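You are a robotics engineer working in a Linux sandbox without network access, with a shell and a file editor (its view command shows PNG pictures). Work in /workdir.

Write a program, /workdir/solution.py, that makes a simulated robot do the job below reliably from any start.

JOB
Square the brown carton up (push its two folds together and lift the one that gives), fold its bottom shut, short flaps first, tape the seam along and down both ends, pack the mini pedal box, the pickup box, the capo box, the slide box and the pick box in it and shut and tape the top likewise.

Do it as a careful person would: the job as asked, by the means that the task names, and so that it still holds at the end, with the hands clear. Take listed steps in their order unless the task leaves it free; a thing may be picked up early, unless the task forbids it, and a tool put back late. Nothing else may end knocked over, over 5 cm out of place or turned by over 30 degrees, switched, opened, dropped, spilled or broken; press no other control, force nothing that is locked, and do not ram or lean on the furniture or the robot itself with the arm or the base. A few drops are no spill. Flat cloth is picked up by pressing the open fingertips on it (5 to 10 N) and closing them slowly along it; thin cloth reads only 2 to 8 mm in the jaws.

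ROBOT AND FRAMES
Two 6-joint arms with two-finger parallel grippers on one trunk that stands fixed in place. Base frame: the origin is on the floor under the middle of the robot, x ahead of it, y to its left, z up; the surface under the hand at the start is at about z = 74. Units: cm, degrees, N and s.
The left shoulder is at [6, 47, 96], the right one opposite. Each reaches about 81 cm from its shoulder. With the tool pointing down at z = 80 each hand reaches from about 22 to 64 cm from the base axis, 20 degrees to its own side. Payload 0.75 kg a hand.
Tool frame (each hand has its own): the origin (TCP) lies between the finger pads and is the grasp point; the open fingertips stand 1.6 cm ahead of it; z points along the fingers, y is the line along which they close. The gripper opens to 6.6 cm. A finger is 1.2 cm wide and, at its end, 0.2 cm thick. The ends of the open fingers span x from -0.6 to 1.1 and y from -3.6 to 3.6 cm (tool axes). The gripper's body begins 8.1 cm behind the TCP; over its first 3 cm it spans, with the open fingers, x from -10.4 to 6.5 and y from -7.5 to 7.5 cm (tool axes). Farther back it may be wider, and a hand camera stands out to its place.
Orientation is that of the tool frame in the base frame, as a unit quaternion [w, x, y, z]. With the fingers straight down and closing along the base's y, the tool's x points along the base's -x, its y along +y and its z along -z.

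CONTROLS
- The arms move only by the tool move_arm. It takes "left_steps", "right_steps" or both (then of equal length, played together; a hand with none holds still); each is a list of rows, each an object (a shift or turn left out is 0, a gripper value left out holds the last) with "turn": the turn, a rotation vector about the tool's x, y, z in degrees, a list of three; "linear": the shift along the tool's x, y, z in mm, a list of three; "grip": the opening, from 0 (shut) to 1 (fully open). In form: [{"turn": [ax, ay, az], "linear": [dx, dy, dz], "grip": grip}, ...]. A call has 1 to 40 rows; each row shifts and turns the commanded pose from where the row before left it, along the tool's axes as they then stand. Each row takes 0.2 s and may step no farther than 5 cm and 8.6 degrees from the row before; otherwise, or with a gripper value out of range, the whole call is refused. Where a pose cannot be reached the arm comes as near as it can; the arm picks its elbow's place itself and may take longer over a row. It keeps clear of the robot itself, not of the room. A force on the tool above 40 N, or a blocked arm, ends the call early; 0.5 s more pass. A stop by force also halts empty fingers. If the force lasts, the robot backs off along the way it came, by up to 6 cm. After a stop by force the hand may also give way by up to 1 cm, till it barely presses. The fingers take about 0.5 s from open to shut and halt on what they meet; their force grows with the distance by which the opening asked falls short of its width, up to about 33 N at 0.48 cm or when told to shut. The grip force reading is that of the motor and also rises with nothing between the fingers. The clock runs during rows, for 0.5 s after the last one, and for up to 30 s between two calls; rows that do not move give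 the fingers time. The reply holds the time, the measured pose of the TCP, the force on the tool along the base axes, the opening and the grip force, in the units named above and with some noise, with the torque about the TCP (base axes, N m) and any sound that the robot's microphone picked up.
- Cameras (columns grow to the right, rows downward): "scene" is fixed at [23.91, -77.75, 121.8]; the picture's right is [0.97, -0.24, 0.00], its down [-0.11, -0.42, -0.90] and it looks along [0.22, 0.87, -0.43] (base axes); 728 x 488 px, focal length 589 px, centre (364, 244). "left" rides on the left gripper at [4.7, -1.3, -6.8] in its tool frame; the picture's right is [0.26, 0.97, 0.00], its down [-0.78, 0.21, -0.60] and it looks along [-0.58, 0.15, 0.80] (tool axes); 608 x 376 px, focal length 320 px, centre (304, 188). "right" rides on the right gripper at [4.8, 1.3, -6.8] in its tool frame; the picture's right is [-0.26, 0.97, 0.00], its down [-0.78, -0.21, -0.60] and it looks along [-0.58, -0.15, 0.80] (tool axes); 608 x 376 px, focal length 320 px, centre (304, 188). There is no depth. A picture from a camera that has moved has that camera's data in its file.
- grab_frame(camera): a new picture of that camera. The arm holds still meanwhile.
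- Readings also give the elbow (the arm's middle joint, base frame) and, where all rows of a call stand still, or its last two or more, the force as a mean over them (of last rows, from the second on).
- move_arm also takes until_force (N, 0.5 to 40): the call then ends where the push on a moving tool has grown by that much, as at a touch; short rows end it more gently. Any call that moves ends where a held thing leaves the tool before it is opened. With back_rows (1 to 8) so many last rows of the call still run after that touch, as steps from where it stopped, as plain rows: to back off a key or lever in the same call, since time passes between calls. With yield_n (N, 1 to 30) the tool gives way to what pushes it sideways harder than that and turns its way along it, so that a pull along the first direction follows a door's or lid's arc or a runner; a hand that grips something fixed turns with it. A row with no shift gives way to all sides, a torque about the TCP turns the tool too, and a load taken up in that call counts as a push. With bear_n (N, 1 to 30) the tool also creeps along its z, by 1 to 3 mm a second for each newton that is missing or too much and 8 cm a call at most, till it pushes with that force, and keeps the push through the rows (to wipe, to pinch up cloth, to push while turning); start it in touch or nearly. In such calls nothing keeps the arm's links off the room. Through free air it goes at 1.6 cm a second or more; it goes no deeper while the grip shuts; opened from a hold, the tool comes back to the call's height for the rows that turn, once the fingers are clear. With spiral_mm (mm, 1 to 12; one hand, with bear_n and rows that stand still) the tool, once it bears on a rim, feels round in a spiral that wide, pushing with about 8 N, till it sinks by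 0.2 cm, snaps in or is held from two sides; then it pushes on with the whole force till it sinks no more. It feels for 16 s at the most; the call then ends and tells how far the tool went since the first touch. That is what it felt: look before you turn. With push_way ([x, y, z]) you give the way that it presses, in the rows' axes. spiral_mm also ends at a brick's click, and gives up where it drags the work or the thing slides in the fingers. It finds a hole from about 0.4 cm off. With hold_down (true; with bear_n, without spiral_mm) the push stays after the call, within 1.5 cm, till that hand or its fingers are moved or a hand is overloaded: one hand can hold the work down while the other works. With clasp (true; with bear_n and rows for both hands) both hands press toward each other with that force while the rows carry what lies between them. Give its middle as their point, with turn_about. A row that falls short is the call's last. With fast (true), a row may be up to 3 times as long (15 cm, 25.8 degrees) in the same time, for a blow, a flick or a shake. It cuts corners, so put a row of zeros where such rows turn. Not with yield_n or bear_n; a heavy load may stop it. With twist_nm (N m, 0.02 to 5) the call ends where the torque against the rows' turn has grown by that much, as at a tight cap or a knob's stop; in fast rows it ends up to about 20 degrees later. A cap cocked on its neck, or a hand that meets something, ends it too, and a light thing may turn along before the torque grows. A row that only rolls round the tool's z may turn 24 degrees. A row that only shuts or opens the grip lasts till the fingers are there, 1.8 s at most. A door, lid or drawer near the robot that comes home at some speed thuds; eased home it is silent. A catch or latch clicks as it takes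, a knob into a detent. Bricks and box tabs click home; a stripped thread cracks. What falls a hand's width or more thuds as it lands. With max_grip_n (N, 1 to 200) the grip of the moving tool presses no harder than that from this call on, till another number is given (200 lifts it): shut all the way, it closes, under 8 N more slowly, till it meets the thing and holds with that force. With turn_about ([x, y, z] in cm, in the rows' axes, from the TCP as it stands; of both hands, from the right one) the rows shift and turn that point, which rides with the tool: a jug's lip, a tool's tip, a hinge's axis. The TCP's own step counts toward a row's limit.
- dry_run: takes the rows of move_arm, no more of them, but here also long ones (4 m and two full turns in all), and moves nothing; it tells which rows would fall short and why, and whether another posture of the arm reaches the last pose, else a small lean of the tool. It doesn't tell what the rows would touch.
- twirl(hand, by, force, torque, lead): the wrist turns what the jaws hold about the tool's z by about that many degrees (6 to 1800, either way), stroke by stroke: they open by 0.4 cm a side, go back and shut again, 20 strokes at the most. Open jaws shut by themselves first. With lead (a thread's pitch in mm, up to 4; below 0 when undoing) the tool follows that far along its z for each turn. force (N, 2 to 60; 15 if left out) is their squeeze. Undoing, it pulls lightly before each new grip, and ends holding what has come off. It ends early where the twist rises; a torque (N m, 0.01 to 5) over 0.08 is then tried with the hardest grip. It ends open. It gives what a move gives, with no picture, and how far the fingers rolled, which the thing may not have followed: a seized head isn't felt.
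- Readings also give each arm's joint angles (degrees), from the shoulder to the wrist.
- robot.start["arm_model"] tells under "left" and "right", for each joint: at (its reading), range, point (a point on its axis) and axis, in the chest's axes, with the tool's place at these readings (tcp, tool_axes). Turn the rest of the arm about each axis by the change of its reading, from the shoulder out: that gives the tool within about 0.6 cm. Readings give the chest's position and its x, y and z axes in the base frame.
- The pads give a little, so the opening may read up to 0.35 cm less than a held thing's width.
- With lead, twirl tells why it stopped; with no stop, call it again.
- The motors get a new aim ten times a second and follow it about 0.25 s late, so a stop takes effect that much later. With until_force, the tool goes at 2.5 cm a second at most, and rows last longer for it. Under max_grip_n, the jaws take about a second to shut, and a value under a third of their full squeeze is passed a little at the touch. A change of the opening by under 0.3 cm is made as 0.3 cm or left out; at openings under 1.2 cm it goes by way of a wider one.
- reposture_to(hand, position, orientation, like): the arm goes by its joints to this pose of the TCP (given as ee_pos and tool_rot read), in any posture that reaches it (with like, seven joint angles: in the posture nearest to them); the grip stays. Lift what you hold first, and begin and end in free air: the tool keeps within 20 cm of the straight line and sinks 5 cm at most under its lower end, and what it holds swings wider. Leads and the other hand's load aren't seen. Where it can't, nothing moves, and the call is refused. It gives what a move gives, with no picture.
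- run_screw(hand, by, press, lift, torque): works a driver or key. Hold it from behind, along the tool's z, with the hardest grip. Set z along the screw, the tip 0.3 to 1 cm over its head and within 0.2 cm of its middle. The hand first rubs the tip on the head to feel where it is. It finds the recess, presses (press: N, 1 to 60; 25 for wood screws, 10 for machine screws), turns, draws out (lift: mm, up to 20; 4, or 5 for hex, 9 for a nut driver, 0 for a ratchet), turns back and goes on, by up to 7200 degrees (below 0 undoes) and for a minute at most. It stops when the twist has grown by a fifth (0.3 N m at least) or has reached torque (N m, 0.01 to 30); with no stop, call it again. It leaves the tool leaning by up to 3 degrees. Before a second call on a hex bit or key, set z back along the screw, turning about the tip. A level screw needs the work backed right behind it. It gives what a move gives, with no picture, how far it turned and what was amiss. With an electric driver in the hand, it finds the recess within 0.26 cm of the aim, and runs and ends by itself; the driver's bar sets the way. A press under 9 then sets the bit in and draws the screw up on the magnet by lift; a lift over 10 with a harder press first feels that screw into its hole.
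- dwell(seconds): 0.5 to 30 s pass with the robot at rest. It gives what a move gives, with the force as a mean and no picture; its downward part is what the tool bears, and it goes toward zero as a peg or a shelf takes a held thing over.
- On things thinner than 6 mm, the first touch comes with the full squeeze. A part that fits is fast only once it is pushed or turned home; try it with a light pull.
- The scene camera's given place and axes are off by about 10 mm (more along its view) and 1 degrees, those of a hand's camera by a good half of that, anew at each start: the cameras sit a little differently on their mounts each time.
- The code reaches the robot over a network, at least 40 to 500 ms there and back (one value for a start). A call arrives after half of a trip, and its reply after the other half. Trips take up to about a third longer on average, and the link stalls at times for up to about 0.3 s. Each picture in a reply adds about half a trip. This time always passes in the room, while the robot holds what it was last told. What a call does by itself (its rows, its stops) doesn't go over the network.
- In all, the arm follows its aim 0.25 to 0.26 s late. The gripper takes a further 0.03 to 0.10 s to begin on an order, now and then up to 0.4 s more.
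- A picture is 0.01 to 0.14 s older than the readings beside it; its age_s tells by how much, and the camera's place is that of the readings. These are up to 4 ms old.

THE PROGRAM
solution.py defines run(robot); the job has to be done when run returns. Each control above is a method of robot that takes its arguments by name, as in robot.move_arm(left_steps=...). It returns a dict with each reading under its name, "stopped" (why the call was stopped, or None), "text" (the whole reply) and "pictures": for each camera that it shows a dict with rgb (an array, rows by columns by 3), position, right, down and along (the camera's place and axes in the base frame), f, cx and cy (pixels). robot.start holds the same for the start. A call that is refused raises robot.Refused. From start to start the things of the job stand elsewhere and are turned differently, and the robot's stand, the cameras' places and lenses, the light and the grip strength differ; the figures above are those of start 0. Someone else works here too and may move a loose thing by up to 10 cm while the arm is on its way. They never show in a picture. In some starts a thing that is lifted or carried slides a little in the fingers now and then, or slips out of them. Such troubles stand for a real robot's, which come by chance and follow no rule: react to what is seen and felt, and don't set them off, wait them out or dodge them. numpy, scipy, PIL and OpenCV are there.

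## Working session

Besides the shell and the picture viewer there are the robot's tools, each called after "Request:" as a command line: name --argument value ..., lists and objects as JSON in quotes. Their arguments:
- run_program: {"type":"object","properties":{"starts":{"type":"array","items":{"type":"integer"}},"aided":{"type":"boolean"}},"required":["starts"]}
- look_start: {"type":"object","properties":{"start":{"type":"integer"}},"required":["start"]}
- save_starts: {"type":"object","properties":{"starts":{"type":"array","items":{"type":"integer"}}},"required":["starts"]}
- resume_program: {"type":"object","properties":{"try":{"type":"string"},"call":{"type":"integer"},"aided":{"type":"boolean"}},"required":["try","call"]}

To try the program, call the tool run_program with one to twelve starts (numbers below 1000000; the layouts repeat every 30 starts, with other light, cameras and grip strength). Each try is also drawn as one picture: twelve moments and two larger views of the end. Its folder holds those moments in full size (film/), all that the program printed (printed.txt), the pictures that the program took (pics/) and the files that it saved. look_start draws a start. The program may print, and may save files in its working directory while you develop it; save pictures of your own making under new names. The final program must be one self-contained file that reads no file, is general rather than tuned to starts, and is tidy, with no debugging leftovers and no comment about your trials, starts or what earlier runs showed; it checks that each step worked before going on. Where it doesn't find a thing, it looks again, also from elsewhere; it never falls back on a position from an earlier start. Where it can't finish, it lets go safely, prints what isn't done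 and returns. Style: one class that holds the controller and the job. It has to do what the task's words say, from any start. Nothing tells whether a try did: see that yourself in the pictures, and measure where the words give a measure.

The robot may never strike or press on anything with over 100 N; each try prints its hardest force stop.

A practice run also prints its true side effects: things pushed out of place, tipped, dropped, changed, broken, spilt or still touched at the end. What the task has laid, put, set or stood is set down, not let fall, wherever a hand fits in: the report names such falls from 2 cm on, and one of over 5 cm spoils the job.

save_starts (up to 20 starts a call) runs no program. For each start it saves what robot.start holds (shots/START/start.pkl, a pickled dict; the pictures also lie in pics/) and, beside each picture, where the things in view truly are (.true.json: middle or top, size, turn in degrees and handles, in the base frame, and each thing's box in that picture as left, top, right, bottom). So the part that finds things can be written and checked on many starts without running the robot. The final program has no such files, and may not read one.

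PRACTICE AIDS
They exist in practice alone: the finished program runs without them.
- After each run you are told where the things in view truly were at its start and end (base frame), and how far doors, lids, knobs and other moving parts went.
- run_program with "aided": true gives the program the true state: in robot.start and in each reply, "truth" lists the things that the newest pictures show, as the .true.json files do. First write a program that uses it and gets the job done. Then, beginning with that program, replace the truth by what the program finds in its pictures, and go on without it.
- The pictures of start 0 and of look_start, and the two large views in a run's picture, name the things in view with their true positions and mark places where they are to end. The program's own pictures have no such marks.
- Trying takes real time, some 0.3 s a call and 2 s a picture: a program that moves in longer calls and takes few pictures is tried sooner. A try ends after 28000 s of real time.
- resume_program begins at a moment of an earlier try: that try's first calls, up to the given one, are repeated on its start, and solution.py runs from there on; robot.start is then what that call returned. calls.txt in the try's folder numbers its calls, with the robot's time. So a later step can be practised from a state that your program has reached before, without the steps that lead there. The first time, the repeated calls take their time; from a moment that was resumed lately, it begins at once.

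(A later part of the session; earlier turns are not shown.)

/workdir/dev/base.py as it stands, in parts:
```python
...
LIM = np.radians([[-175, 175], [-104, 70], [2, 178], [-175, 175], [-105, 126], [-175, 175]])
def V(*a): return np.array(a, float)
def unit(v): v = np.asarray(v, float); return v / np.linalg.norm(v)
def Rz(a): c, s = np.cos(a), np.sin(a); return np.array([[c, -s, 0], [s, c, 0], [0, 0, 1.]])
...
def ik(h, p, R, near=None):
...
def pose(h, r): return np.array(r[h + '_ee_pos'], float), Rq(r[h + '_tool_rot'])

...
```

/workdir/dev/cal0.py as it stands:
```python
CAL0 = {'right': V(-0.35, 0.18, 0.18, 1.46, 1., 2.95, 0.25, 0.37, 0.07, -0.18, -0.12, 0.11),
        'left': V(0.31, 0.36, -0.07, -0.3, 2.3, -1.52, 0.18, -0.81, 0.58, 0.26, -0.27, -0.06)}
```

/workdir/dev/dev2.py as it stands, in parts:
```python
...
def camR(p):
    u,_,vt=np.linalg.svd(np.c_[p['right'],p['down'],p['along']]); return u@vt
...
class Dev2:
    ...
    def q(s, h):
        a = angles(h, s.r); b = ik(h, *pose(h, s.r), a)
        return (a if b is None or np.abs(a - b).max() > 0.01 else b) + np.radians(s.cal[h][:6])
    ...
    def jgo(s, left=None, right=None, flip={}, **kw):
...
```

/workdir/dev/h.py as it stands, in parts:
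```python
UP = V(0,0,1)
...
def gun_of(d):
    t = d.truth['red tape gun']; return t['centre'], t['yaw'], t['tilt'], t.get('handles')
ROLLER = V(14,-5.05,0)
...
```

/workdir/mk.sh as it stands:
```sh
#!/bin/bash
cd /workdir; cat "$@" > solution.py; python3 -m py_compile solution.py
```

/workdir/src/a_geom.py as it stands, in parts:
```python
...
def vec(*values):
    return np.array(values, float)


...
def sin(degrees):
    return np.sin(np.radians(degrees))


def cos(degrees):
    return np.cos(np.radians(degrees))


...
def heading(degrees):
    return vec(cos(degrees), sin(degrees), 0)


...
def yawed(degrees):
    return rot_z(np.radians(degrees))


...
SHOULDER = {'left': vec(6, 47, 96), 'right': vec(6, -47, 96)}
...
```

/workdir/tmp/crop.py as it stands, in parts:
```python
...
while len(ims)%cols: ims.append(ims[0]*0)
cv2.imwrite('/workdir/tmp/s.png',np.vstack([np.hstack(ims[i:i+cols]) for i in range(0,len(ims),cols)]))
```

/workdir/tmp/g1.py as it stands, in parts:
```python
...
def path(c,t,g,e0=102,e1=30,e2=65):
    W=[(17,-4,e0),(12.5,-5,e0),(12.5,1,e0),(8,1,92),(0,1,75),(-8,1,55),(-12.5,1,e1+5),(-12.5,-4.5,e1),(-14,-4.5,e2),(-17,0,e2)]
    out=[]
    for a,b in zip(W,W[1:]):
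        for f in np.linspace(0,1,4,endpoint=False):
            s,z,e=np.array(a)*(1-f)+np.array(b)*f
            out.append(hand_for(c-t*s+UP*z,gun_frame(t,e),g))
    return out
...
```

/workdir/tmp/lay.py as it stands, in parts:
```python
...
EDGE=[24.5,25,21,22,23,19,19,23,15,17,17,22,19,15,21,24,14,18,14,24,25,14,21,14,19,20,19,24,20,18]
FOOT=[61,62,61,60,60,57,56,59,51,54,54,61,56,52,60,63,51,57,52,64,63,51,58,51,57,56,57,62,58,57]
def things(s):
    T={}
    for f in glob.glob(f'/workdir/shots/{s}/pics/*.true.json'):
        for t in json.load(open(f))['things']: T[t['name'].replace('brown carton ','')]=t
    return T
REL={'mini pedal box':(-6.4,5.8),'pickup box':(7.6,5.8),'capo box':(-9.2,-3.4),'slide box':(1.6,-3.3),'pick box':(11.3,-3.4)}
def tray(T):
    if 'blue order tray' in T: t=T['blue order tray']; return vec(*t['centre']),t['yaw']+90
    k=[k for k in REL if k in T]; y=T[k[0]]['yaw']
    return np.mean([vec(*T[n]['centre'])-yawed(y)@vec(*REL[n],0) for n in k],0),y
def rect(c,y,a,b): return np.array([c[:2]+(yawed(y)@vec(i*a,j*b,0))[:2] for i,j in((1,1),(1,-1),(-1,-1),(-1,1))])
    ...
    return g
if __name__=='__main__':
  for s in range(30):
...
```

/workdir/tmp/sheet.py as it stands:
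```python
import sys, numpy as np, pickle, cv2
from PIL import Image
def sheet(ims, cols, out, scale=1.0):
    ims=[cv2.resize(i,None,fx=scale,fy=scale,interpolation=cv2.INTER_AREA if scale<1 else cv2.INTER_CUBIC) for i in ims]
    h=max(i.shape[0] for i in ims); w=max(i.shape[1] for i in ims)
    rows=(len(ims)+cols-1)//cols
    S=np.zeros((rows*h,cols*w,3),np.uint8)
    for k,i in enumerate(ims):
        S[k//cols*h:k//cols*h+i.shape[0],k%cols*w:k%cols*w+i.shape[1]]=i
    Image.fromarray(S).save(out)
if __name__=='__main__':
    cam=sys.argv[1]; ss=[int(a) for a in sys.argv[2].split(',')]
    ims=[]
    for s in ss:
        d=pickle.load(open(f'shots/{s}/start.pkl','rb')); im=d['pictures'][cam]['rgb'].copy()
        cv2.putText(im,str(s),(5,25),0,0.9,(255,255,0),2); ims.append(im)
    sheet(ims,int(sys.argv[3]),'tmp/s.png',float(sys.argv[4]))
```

Request:
resume_program --try "039_start0" --call 85 --aided true

```text
start 0: the program ran to its end; ended at 212 s after 34 calls; force stops 0; side effects: none; picture: runs/042_start0/film.png
truly, at the start (base frame, cm): brown carton middle [43.8, -6.6, 74.2], turned -98.0 degrees; mini pedal box middle [48.1, 26.8, 76.6], turned -7.0 degrees; brown carton inside top [39.4, -6.0, 82.3], turned -98.0 degrees; pickup box middle [62.0, 25.0, 76.0], turned -7.0 degrees; capo box middle [44.0, 18.0, 75.6], turned -9.0 degrees; slide box middle [54.7, 16.7, 76.0], turned -9.0 degrees; pick box middle [64.4, 15.5, 75.4], turned -6.0 degrees; brown carton front bottom flap middle [34.8, -5.3, 74.2], turned to 0.0 degrees (shut 90.0, open 0.0); brown carton left bottom flap middle [35.6, -2.4, 74.8], turned to 0.0 degrees (shut 90.0, open 0.0); brown carton back bottom flap middle [32.5, -21.2, 75.1], turned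 to 0.0 degrees (shut 90.0, open 0.0); brown carton left wall middle [44.2, -3.7, 74.8], turned to 2.0 degrees (shut 90.0, open 0.0); brown carton back wall middle [41.5, -22.5, 75.1], turned to 178.0 degrees (shut 90.0, open 0.0); brown carton right bottom flap middle [32.4, -24.2, 74.5], turned to -0.0 degrees (shut 90.0, open 0.0); brown carton right wall middle [41.1, -25.5, 74.5], turned to 2.0 degrees (shut 90.0, open 0.0); brown carton left top flap middle [52.9, -4.9, 74.8], turned to 0.0 degrees (shut 90.0, open 0.0); brown carton front top flap middle [52.9, -8.0, 74.2], turned to 0.0 degrees (shut 90.0, open 0.0)
truly, at the end (base frame, cm): brown carton middle [33.0, -10.8, 87.1], turned -83.0 degrees; brown carton inside top [41.1, -9.8, 91.6], turned -83.0 degrees; pick box middle [64.4, 15.6, 75.4], turned -7.0 degrees; brown carton front bottom flap middle [34.3, -10.6, 96.1], turned to 19.4 degrees (shut 90.0, open 0.0); brown carton back bottom flap middle [48.1, -9.5, 96.1], turned to 17.3 degrees (shut 90.0, open 0.0); brown carton left bottom flap middle [40.1, -3.0, 92.0], turned to 88.0 degrees (shut 90.0, open 0.0); brown carton back wall middle [49.3, -9.4, 87.1], turned to 92.3 degrees (shut 90.0, open 0.0); brown carton right bottom flap middle [42.2, -17.1, 92.0], turned to 87.9 degrees (shut 90.0, open 0.0); brown carton left wall middle [39.8, 1.0, 87.1], turned to 87.7 degrees (shut 90.0, open 0.0); brown carton right wall middle [42.6, -21.2, 87.1], turned to 87.7 degrees (shut 90.0, open 0.0); brown carton front top flap middle [33.0, -10.8, 78.0], turned to 0.4 degrees (shut 90.0, open 0.0); brown carton back top flap middle [49.2, -9.4, 78.0], turned to 1.3 degrees (shut 90.0, open 0.0); brown carton right top flap middle [42.5,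 -21.2, 78.4], turned to 0.0 degrees (shut 90.0, open 0.0); carton leaflet middle [71.6, -13.4, 87.3], turned -90.0 degrees; blue order tray middle [54.7, 21.6, 74.6], turned -98.0 degrees
truly, parts that move: brown carton front bottom flap turns from 90 (shut) to 0 (open) degrees: 0 at the start, -1.5 to 38.4 on the way, 19.4 at the end; brown carton left bottom flap turns from 90 (shut) to 0 (open) degrees: 0 at the start, 0 to 135.9 on the way, 88 at the end; brown carton back bottom flap turns from 90 (shut) to 0 (open) degrees: 0 at the start, -1.5 to 35 on the way, 17.3 at the end; brown carton left wall turns from 90 (shut) to 0 (open) degrees: 2 at the start, 2 to 89.9 on the way, 87.7 at the end; brown carton back wall turns from 90 (shut) to 0 (open) degrees: 178 at the start, 90.1 to 178 on the way, 92.3 at the end; brown carton right bottom flap turns from 90 (shut) to 0 (open) degrees: -0 at the start, -0 to 135.6 on the way, 87.9 at the end; brown carton right wall turns from 90 (shut) to 0 (open) degrees: 2 at the start, 2 to 89.9 on the way, 87.7 at the end; brown carton left top flap turns from 90 (shut) to 0 (open) degrees: 0 at the start, 0 to 0 on the way, 0 at the end
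resumed from /workdir/runs/028_start0/states.pkl 85
lam 22
   carton [30.5, -9.1, 87.1] yaw -90.0 tilt 90 walls [87.0, 93.0, 87.0] bot [133.4, 132.6, -1.4, -1.4] top [0.0, 0.0, 1.5, -0.2]
   carton [30.7, -9.2, 87.1] yaw -90.0 tilt 90 walls [87.6, 92.4, 87.6] bot [80.4, 90.0, -1.4, -1.4] top [0.0, 0.0, 0.6, 0.7]
   carton [31.8, -9.2, 87.4] yaw -87.0 tilt 90 walls [89.9, 90.1, 89.9] bot [81.4, 81.9, 19.2, 19.3] top [0.0, 0.0, -0.3, 1.7]
   carton [32.5, -9.6, 87.1] yaw -84.0 tilt 90 walls [89.9, 90.1, 89.9] bot [84.0, 84.0, 26.9, 26.8] top [0.0, 0.0, -1.1, 1.3]
lam 19.5
   carton [32.2, -10.5, 87.1] yaw -85.0 tilt 90 walls [87.9, 92.1, 87.9] bot [135.6, 135.5, 11.2, 11.5] top [0.0, 0.0, 0.6, 0.9]
   carton [32.2, -10.5, 87.1] yaw -85.0 tilt 90 walls [87.8, 92.2, 87.8] bot [87.5, 87.5, 11.2, 11.5] top [0.0, 0.0, 0.3, 1.2]
   carton [33.0, -10.6, 87.1] yaw -83.0 tilt 90 walls [88.0, 92.0, 88.0] bot [88.3, 88.2, 38.0, 34.6] top [0.0, 0.0, 0.1, 1.4]
   carton [33.0, -10.6, 87.1] yaw -83.0 tilt 90 walls [87.8, 92.2, 87.8] bot [88.4, 88.3, 38.4, 35.0] top [0.0, 0.0, 0.1, 1.4]
```

```bash
cd /workdir
cat > dev/s2.py <<'EOF'
def exp(d):
    # the left hand is shown to the right camera from six sides
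    E = V(40,-20,104); look = V(0,1,-.25)
    import numpy as np
    cz = unit(look); cx = unit(np.cross(cz, UP)); Rc = np.c_[cx, np.cross(cz, cx), cz]
    pic = d.robot.start['pictures']['right']; p, Rt = pose('right', d.robot.start); cp = Rt.T @ (pic['position'] - p); cR = Rt.T @ camR(pic)
    best = None
    for roll in range(0, 360, 15):
        R = Rc @ Rz(np.radians(roll)) @ cR.T; P = E - R @ cp; a = ik('right', P, R)
        if a is not None and (a > LIM[:,0]+.1).all() and (a < LIM[:,1]-.1).all() and a[4] > .2 and (best is None or abs(a[5]) + abs(a[3]) < best[0]) and roll % 180 == 0: best = (abs(a[5]) + abs(a[3]), P, R, roll)
    print(best[3]); d.jgo(right=best[1:3], flip={'right': False}, quiet=True)
    for g in (0, 1):
        for y in ((180, 135, 90, 45, 0) if g == 0 else (0, 90, 180)):
            R = Rz(np.radians(y - 180)) @ np.diag([-1., 1, -1])
            try: d.jgo(left=(V(40, 10, 88), R), lgrip=g, flip={'left': False}, quiet=True, hold=3); d.pic('right'); d.pic('scene')
            except RuntimeError as e: print(y, e)
EOF
./mk.sh dev/base.py dev/cal0.py dev/dev2.py dev/h.py dev/s2.py
```

```text
(no output)
```

Request:
run_program --starts '[0]' --aided true

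```text
start 0: the program ran to its end; ended at 42 s after 25 calls; force stops 0; side effects: none; picture: runs/043_start0/film.png
truly, at the start (base frame, cm): brown carton middle [43.8, -6.6, 74.2], turned -98.0 degrees; mini pedal box middle [48.1, 26.8, 76.6], turned -7.0 degrees; brown carton inside top [39.4, -6.0, 82.3], turned -98.0 degrees; pickup box middle [62.0, 25.0, 76.0], turned -7.0 degrees; capo box middle [44.0, 18.0, 75.6], turned -9.0 degrees; slide box middle [54.7, 16.7, 76.0], turned -9.0 degrees; pick box middle [64.4, 15.5, 75.4], turned -6.0 degrees; brown carton front bottom flap middle [34.8, -5.3, 74.2], turned to 0.0 degrees (shut 90.0, open 0.0); brown carton left bottom flap middle [35.6, -2.4, 74.8], turned to 0.0 degrees (shut 90.0, open 0.0); brown carton back bottom flap middle [32.5, -21.2, 75.1], turned to 0.0 degrees (shut 90.0, open 0.0); brown carton left wall middle [44.2, -3.7, 74.8], turned to 2.0 degrees (shut 90.0, open 0.0); brown carton back wall middle [41.5, -22.5, 75.1], turned to 178.0 degrees (shut 90.0, open 0.0); brown carton right bottom flap middle [32.4, -24.2, 74.5], turned to -0.0 degrees (shut 90.0, open 0.0); brown carton right wall middle [41.1, -25.5, 74.5], turned to 2.0 degrees (shut 90.0, open 0.0); brown carton left top flap middle [52.9, -4.9, 74.8], turned to 0.0 degrees (shut 90.0, open 0.0); brown carton front top flap middle [52.9, -8.0, 74.2], turned to 0.0 degrees (shut 90.0, open 0.0)
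truly, at the end (base frame, cm): brown carton middle [43.8, -6.6, 74.2], turned -98.0 degrees; mini pedal box middle [48.1, 26.8, 76.6], turned -7.0 degrees; brown carton inside top [39.4, -6.0, 82.3], turned -98.0 degrees; pickup box middle [62.0, 25.0, 76.0], turned -7.0 degrees; capo box middle [44.0, 18.0, 75.6], turned -9.0 degrees; slide box middle [54.7, 16.7, 76.0], turned -9.0 degrees; pick box middle [64.4, 15.5, 75.4], turned -6.0 degrees; brown carton left bottom flap middle [35.6, -2.4, 74.8], turned to 0.0 degrees (shut 90.0, open 0.0); brown carton left wall middle [44.2, -3.7, 74.8], turned to 2.0 degrees (shut 90.0, open 0.0); brown carton front bottom flap middle [34.8, -5.3, 74.2], turned to 0.0 degrees (shut 90.0, open 0.0); blue order tray middle [54.7, 21.3, 74.6], turned -97.0 degrees; brown carton left top flap middle [52.9, -4.9, 74.8], turned to 0.0 degrees (shut 90.0, open 0.0); brown carton front top flap middle [52.9, -8.0, 74.2], turned to 0.0 degrees (shut 90.0, open 0.0); brown carton back wall middle [41.5, -22.5, 75.1], turned to 178.0 degrees (shut 90.0, open 0.0); brown carton back bottom flap middle [32.5, -21.2, 75.1], turned to 0.0 degrees (shut 90.0, open 0.0); brown carton right wall middle [41.1, -25.5, 74.5], turned to 2.0 degrees (shut 90.0, open 0.0)
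truly, parts that move: brown carton front bottom flap turns from 90 (shut) to 0 (open) degrees: 0 at the start, 0 to 0 on the way, 0 at the end; brown carton left bottom flap turns from 90 (shut) to 0 (open) degrees: 0 at the start, 0 to 0 on the way, 0 at the end; brown carton back bottom flap turns from 90 (shut) to 0 (open) degrees: 0 at the start, 0 to 0 on the way, 0 at the end; brown carton left wall turns from 90 (shut) to 0 (open) degrees: 2 at the start, 2 to 2 on the way, 2 at the end; brown carton back wall turns from 90 (shut) to 0 (open) degrees: 178 at the start, 178 to 178 on the way, 178 at the end; brown carton right bottom flap turns from 90 (shut) to 0 (open) degrees: -0 at the start, -0 to -0 on the way, -0 at the end; brown carton right wall turns from 90 (shut) to 0 (open) degrees: 2 at the start, 2 to 2 on the way, 2 at the end; brown carton left top flap turns from 90 (shut) to 0 (open) degrees: 0 at the start, 0 to 0 on the way, 0 at the end
180
```

```bash
cd /workdir; cat > tmp/hm.py <<'EOF'
import pickle,sys,numpy as np,cv2
sys.path.insert(0,'tmp'); from sheet import sheet
L=[e for e in pickle.load(open('runs/043_start0/log.pkl','rb')) if e['kind']=='pic' and e['cam']=='right']
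def view(e,S=20):
    p,R=e['at']['left']; d=R.T@(p-e['C']); ax=0 if abs(d[1])>abs(d[0]) else 1
    a,z=np.meshgrid(np.arange(-15,15,1/S),np.arange(-26,4,1/S)); P=np.zeros(a.shape+(3,)); P[...,ax]=a; P[...,2]=z
    Y=(P@R.T+p-e['C'])@e['R']; q=e['pic']; uv=(Y[...,:2]/Y[...,2:]*q['f']+[q['cx']-.5,q['cy']-.5]).astype(np.float32)
    im=cv2.remap(q['rgb'],uv[...,0],uv[...,1],cv2.INTER_CUBIC); im=(255*(im/255.)**.65).astype(np.uint8)
    for x in range(-14,15,2):
        for zz in range(-24,4,2): cv2.circle(im,(int((x+15)*S),int((zz+26)*S)),2 if x%10 or zz%10 else 4,(255,255,0) if x and zz else (255,0,0),-1)
    cv2.putText(im,'xy'[ax]+' cam at '+str((R.T@(e['C']-p)).round(0)),(5,20),0,.6,(0,255,255),2); return im
sheet([view(L[i]) for i in (0,2,4,5,6,7)],3,'tmp/s.png',1)
EOF
python tmp/hm.py
```

```text
(no output)
```

View /workdir/tmp/s.png

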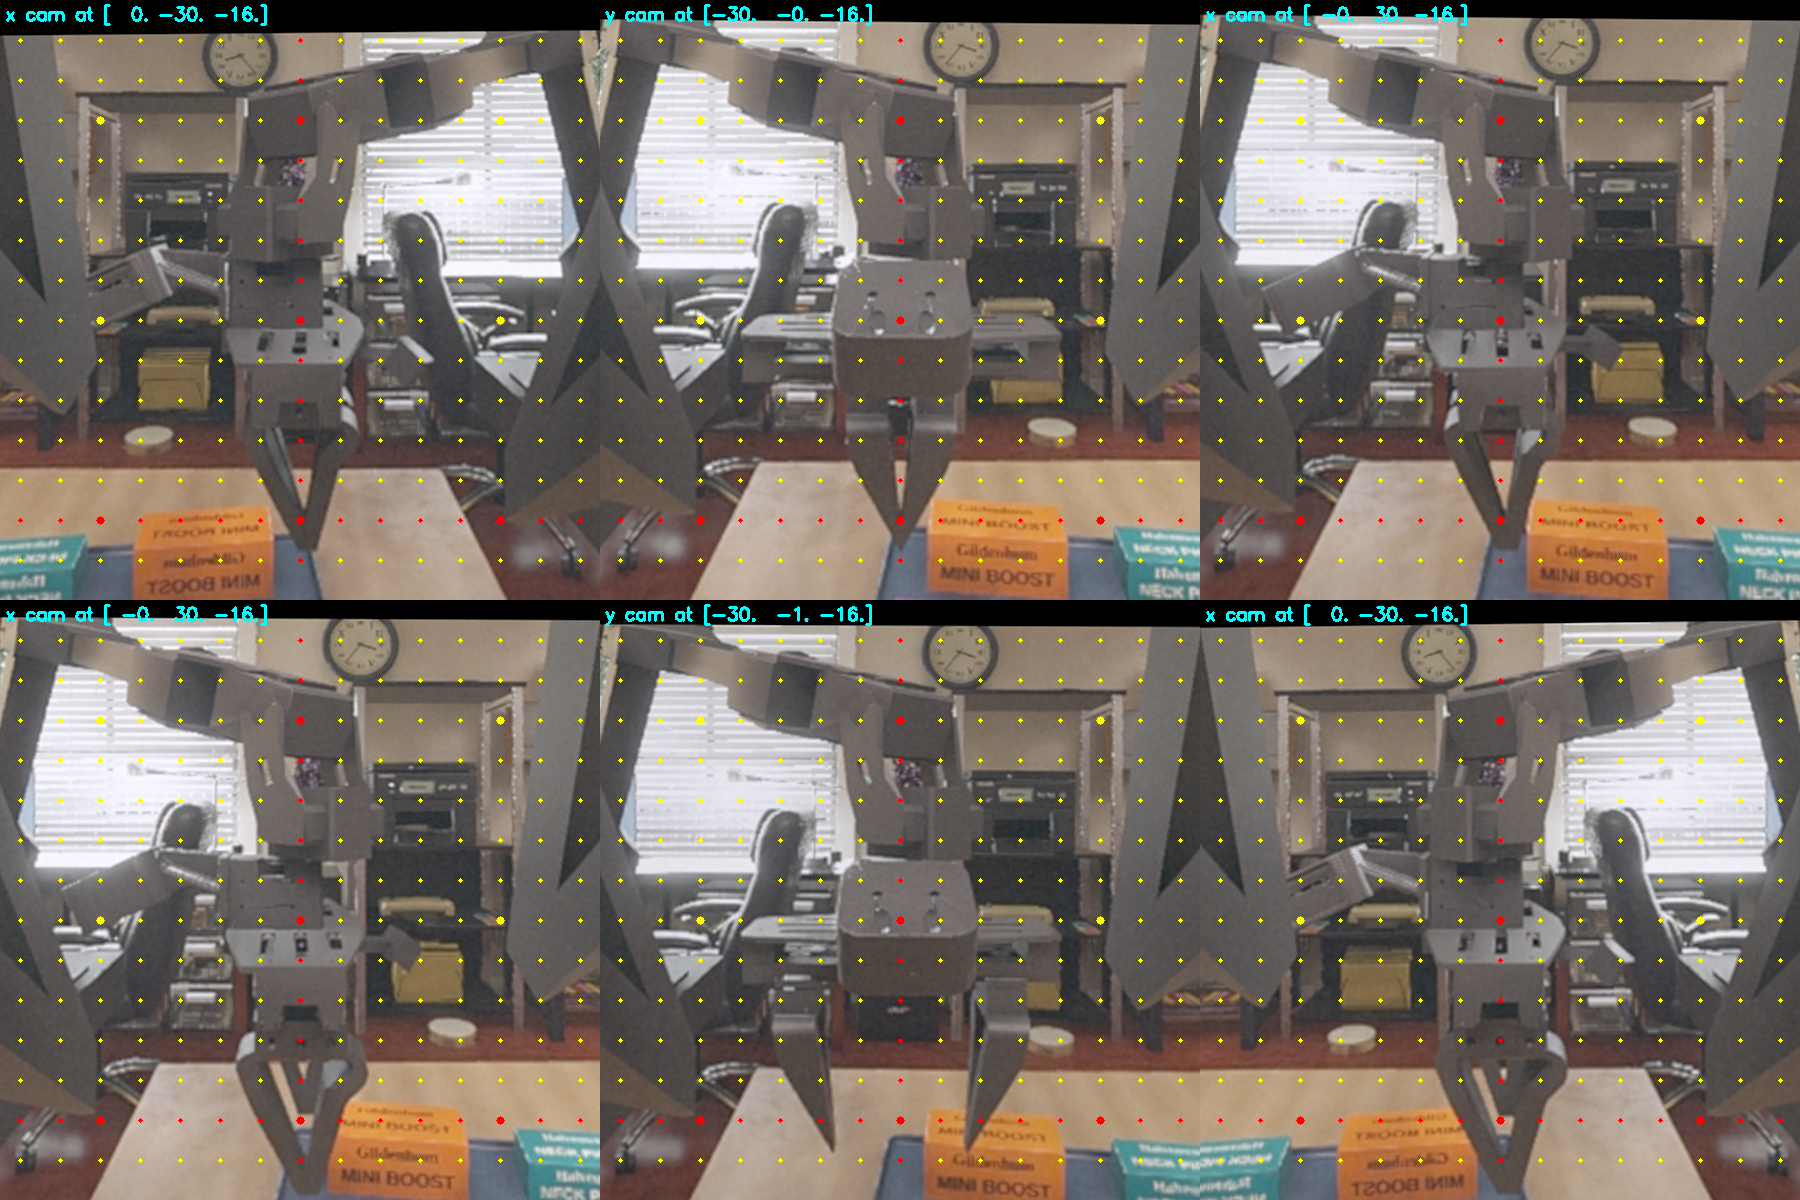

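```bash
cd /workdir; cat > tmp/map.py <<'EOF'
exec(open('tmp/lay.py').read().split("if __name__")[0])
from sheet import sheet
ims=[]
for s in range(30):
    T=things(s); S=3; im=np.full((70*S,120*S,3),255,np.uint8)
    P=lambda p:np.round(np.c_[(50-np.atleast_2d(p)[:,1])*S,(78-np.atleast_2d(p)[:,0])*S]).astype(np.int32)
    def poly(p,c): cv2.polylines(im,[P(p)],True,c,1,cv2.LINE_AA)
    for y in range(-60,50,10): poly(np.array([[8,y],[78,y]]),(235,235,235) if y else (180,180,180))
    for x in range(10,80,10): poly(np.array([[x,-70],[x,50]]),(235,235,235))
    poly(np.array([[EDGE[s],-70],[EDGE[s],50]]),(150,100,0))
    ly=T.get('carton leaflet',{}).get('centre',[0,-14])[1]; poly(np.array([[FOOT[s],ly-18],[FOOT[s],ly+18]]),(0,0,0))
    tc,ty=tray(T); poly(rect(tc,ty,16,9.5),(0,0,255))
    for k,(a,b) in zip(REL,((5.1,2.6),(4.6,2.3),(4,1.9),(3.5,1.6),(2.9,1.8))):
        if k in T: poly(rect(vec(*T[k]['centre']),T[k]['yaw'],a,b),(200,0,200))
    c=T.get('brown carton')
    if c: poly(rect(vec(*c['centre'])+heading(c['yaw'])*8,c['yaw'],19,13),(150,80,0))
    g=T.get('red tape gun')
    if g:
        G=yawed(g['yaw']); poly(np.array([vec(*g['centre'])+G@vec(*p,0) for p in ((-15.4,-.5),(-2,-.5),(0,5),(3.4,6.3),(8,4),(15,-5),(13,-6),(-15.4,-2.7))]),(255,0,0))
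    a=np.linspace(-90,0,30); poly(np.r_[SHOULDER['left']+58*np.c_[cos(a),sin(a),0*a],(SHOULDER['left']+58*np.c_[cos(a),sin(a),0*a])[::-1]],(0,170,0))
    cv2.circle(im,tuple(P(vec(37,-14))[0]),3,(0,0,0),-1); cv2.putText(im,str(s),(320,20),0,.7,(0,0,0),2); ims.append(im)
sheet(ims,5,'tmp/s.png',1)
EOF
PYTHONPATH=$PYTHONPATH:tmp python tmp/map.py
```

```text
(no output)
```

View /workdir/tmp/s.png

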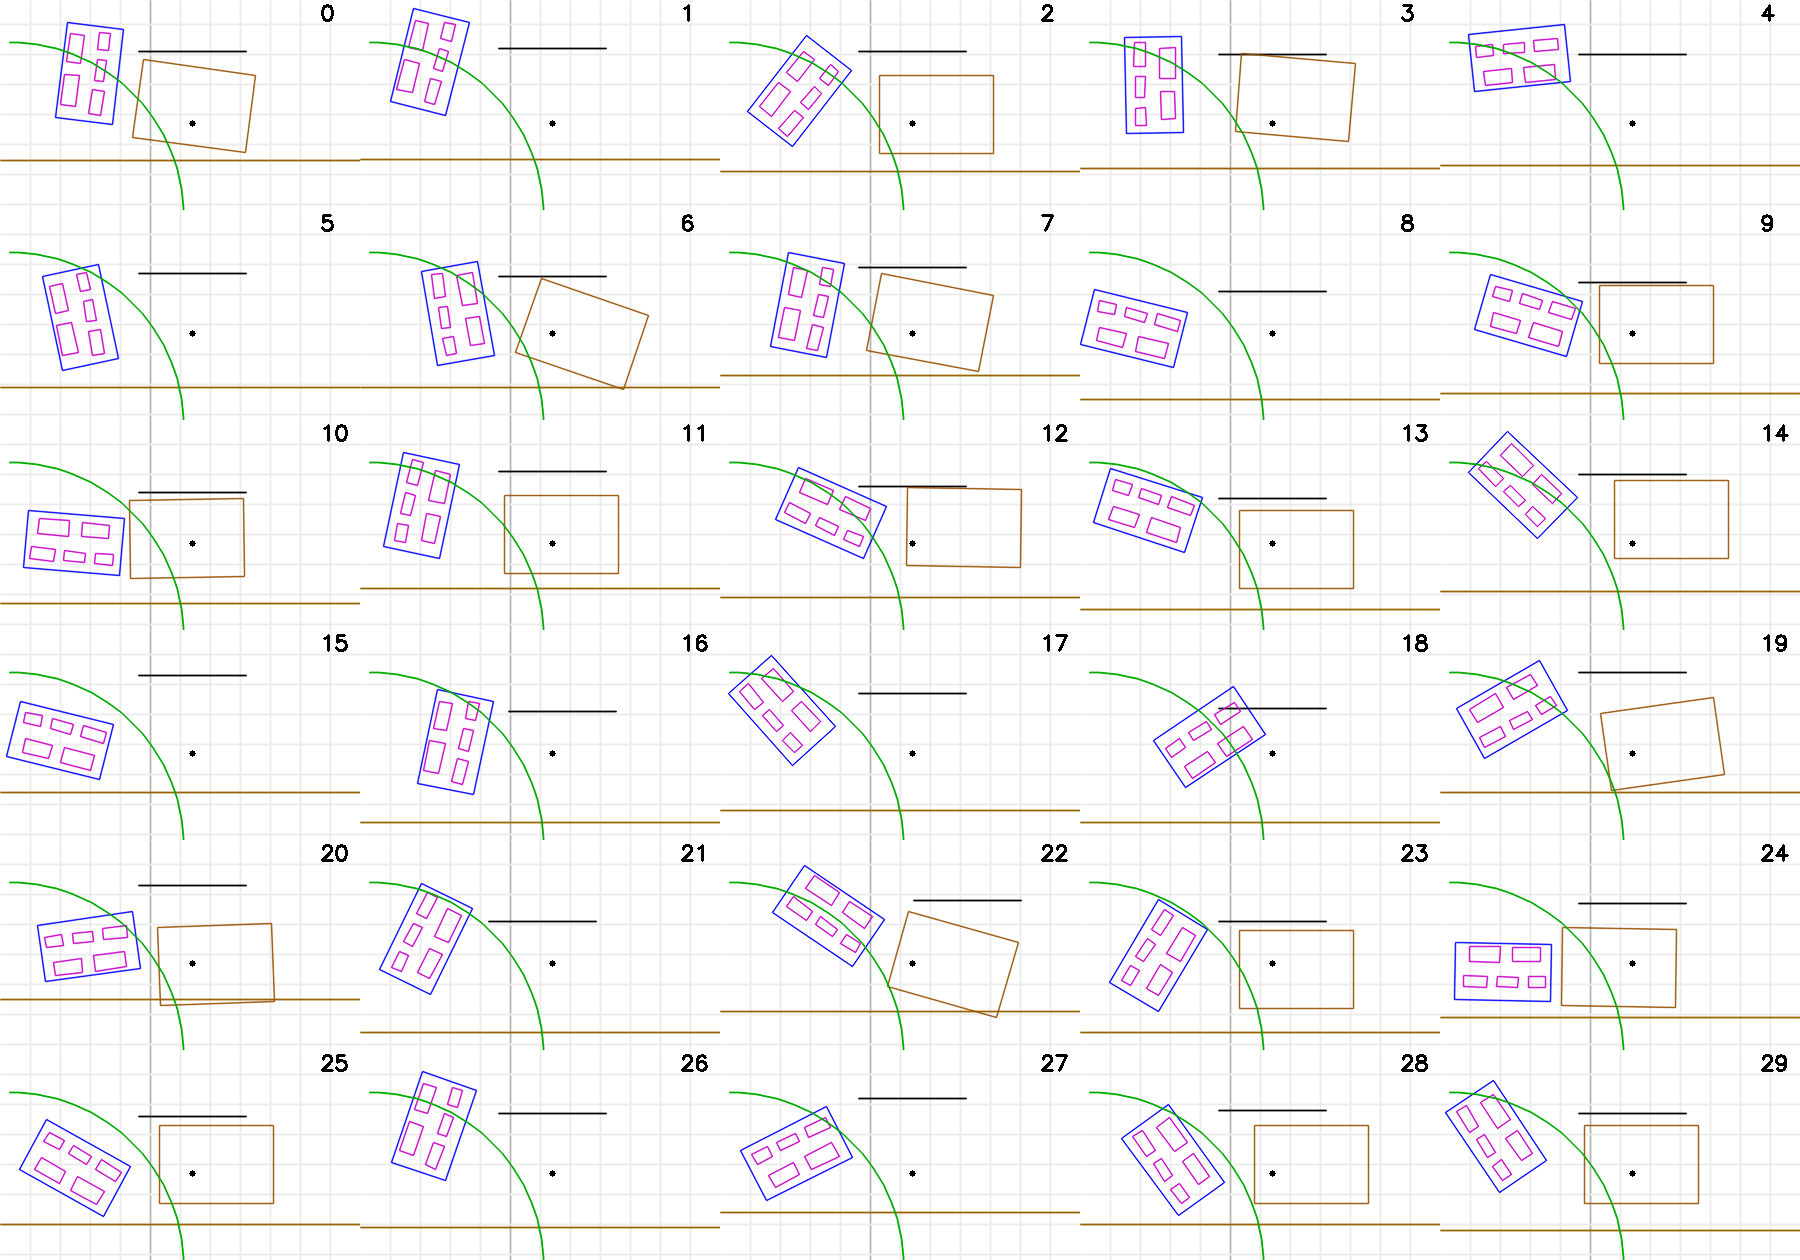

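```bash
cd /workdir; cat > tmp/t.py <<'EOF'
import pickle,numpy as np
np.set_printoptions(precision=2,suppress=True,linewidth=200)
L=[e for e in pickle.load(open('runs/032_start0/log.pkl','rb')) if e['kind']=='pic' and e['truth']]
T={t['name'].replace('brown carton ',''):t for t in L[-1]['truth']}
for k,t in T.items(): print(k,{a:b for a,b in t.items() if a not in('name','box')})
d=pickle.load(open('runs/041_start18/survey.pkl','rb'))
T={t['name'].replace('brown carton ',''):t for x in d['truth'] for t in x}
for k,t in T.items():
    if 'flap' not in k and 'box' not in k: print(k,{a:b for a,b in t.items() if a not in('name','box')})
EOF
python tmp/t.py
```

```text
brown carton {'centre': [29.9, -9.1, 87.1], 'size': [22.0, 10.1, 0.4], 'yaw': -91.0, 'tilt': 90, 'foot_top_z': [82.1, 92.2]}
inside {'top': [38.1, -9.3, 91.6], 'size': [20.8, 14.8], 'yaw': -91.0}
pickup box {'centre': [62.1, 25.2, 76.0], 'size': [9.2, 4.6, 3.2], 'yaw': -8.0, 'tilt': 0, 'foot_top_z': [74.4, 77.6]}
capo box {'centre': [44.0, 18.4, 75.6], 'size': [8.0, 3.8, 2.4], 'yaw': -10.0, 'tilt': 0, 'foot_top_z': [74.4, 76.8]}
slide box {'centre': [54.7, 16.9, 76.0], 'size': [7.0, 3.2, 3.2], 'yaw': -10.0, 'tilt': 0, 'foot_top_z': [74.4, 77.6]}
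pick box {'centre': [64.4, 15.6, 75.4], 'size': [5.8, 3.6, 2.0], 'yaw': -7.0, 'tilt': 0, 'foot_top_z': [74.4, 76.4]}
left bottom flap {'centre': [38.1, -2.4, 90.9], 'handles': [[40.5, -5.7, 90.2]], 'moves': 'turns', 'axis': [1.0, -0.07, 0.0], 'pivot': [38.4, 1.6, 91.8], 'now': 103.0, 'shut_open': [90.0, 0.0]}
right bottom flap {'centre': [38.1, -16.8, 90.9], 'handles': [[35.7, -13.5, 90.1]], 'moves': 'turns', 'axis': [-1.0, 0.07, 0.0], 'pivot': [37.8, -20.8, 91.8], 'now': 103.5, 'shut_open': [90.0, 0.0]}
back bottom flap {'centre': [46.4, -10.1, 96.3], 'handles': [[46.3, -13.7, 99.5]], 'moves': 'turns', 'axis': [-0.02, -1.0, 0.0], 'pivot': [46.3, -10.1, 92.2], 'now': -1.2, 'shut_open': [90.0, 0.0]}
left wall {'centre': [38.4, 1.6, 87.1], 'moves': 'turns', 'axis': [0.0, 0.0, 1.0], 'pivot': [46.4, 0.9, 87.1], 'now': 87.5, 'shut_open': [90.0, 0.0]}
right wall {'centre': [37.8, -20.8, 87.1], 'moves': 'turns', 'axis': [0.0, 0.0, 1.0], 'pivot': [29.8, -20.1, 87.1], 'now': 87.5, 'shut_open': [90.0, 0.0]}
front bottom flap {'centre': [29.8, -9.1, 96.3], 'handles': [[29.9, -5.5, 99.5]], 'moves': 'turns', 'axis': [0.02, 1.0, 0.0], 'pivot': [29.9, -9.1, 92.2], 'now': -1.2, 'shut_open': [90.0, 0.0]}
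back wall {'centre': [46.3, -10.1, 87.1], 'moves': 'turns', 'axis': [0.0, 0.0, 1.0], 'pivot': [45.8, -21.1, 87.1], 'now': 92.5, 'shut_open': [90.0, 0.0]}
left top flap {'centre': [38.4, 1.6, 78.4], 'handles': [[38.4, 1.6, 75.2]], 'moves': 'turns', 'axis': [-1.0, 0.07, 0.0], 'pivot': [38.4, 1.6, 82.5], 'now': 0.0, 'shut_open': [90.0, 0.0]}
right top flap {'centre': [37.8, -20.8, 78.4], 'handles': [[37.8, -20.8, 75.2]], 'moves': 'turns', 'axis': [1.0, -0.07, 0.0], 'pivot': [37.8, -20.8, 82.5], 'now': 0.0, 'shut_open': [90.0, 0.0]}
back top flap {'centre': [46.2, -10.1, 78.0], 'handles': [[46.1, -10.1, 74.8]], 'moves': 'turns', 'axis': [0.02, 1.0, 0.0], 'pivot': [46.3, -10.1, 82.1], 'now': 1.2, 'shut_open': [90.0, 0.0]}
inside {'top': [27.5, -29.3, 82.3], 'size': [20.8, 14.8], 'yaw': -107.0}
left wall {'centre': [32.6, -27.7, 74.8], 'moves': 'turns', 'axis': [-0.96, 0.29, 0.0], 'pivot': [30.3, -35.4, 74.9], 'now': 2.0, 'shut_open': [90.0, 0.0]}
blue order tray {'centre': [40.9, 7.1, 74.6], 'size': [19.0, 32.0, 1.2], 'yaw': 34.0, 'tilt': 0, 'foot_top_z': [74.0, 75.2]}
brown carton {'centre': [31.7, -30.6, 74.2], 'size': [22.0, 10.1, 0.4], 'yaw': -107.0, 'tilt': 0, 'foot_top_z': [74.0, 74.3]}
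back wall {'centre': [27.1, -45.9, 75.1], 'moves': 'turns', 'axis': [-0.96, 0.29, 0.0], 'pivot': [23.9, -56.4, 74.9], 'now': 178.0, 'shut_open': [90.0, 0.0]}
carton leaflet {'centre': [63.6, -35.1, 87.3], 'size': [42.0, 19.3, 26.5], 'yaw': -92.0, 'tilt': 0, 'foot_top_z': [74.0, 100.5]}
right wall {'centre': [26.2, -48.8, 74.5], 'moves': 'turns', 'axis': [-0.96, 0.29, 0.0], 'pivot': [28.5, -41.1, 74.3], 'now': 2.0, 'shut_open': [90.0, 0.0]}
```

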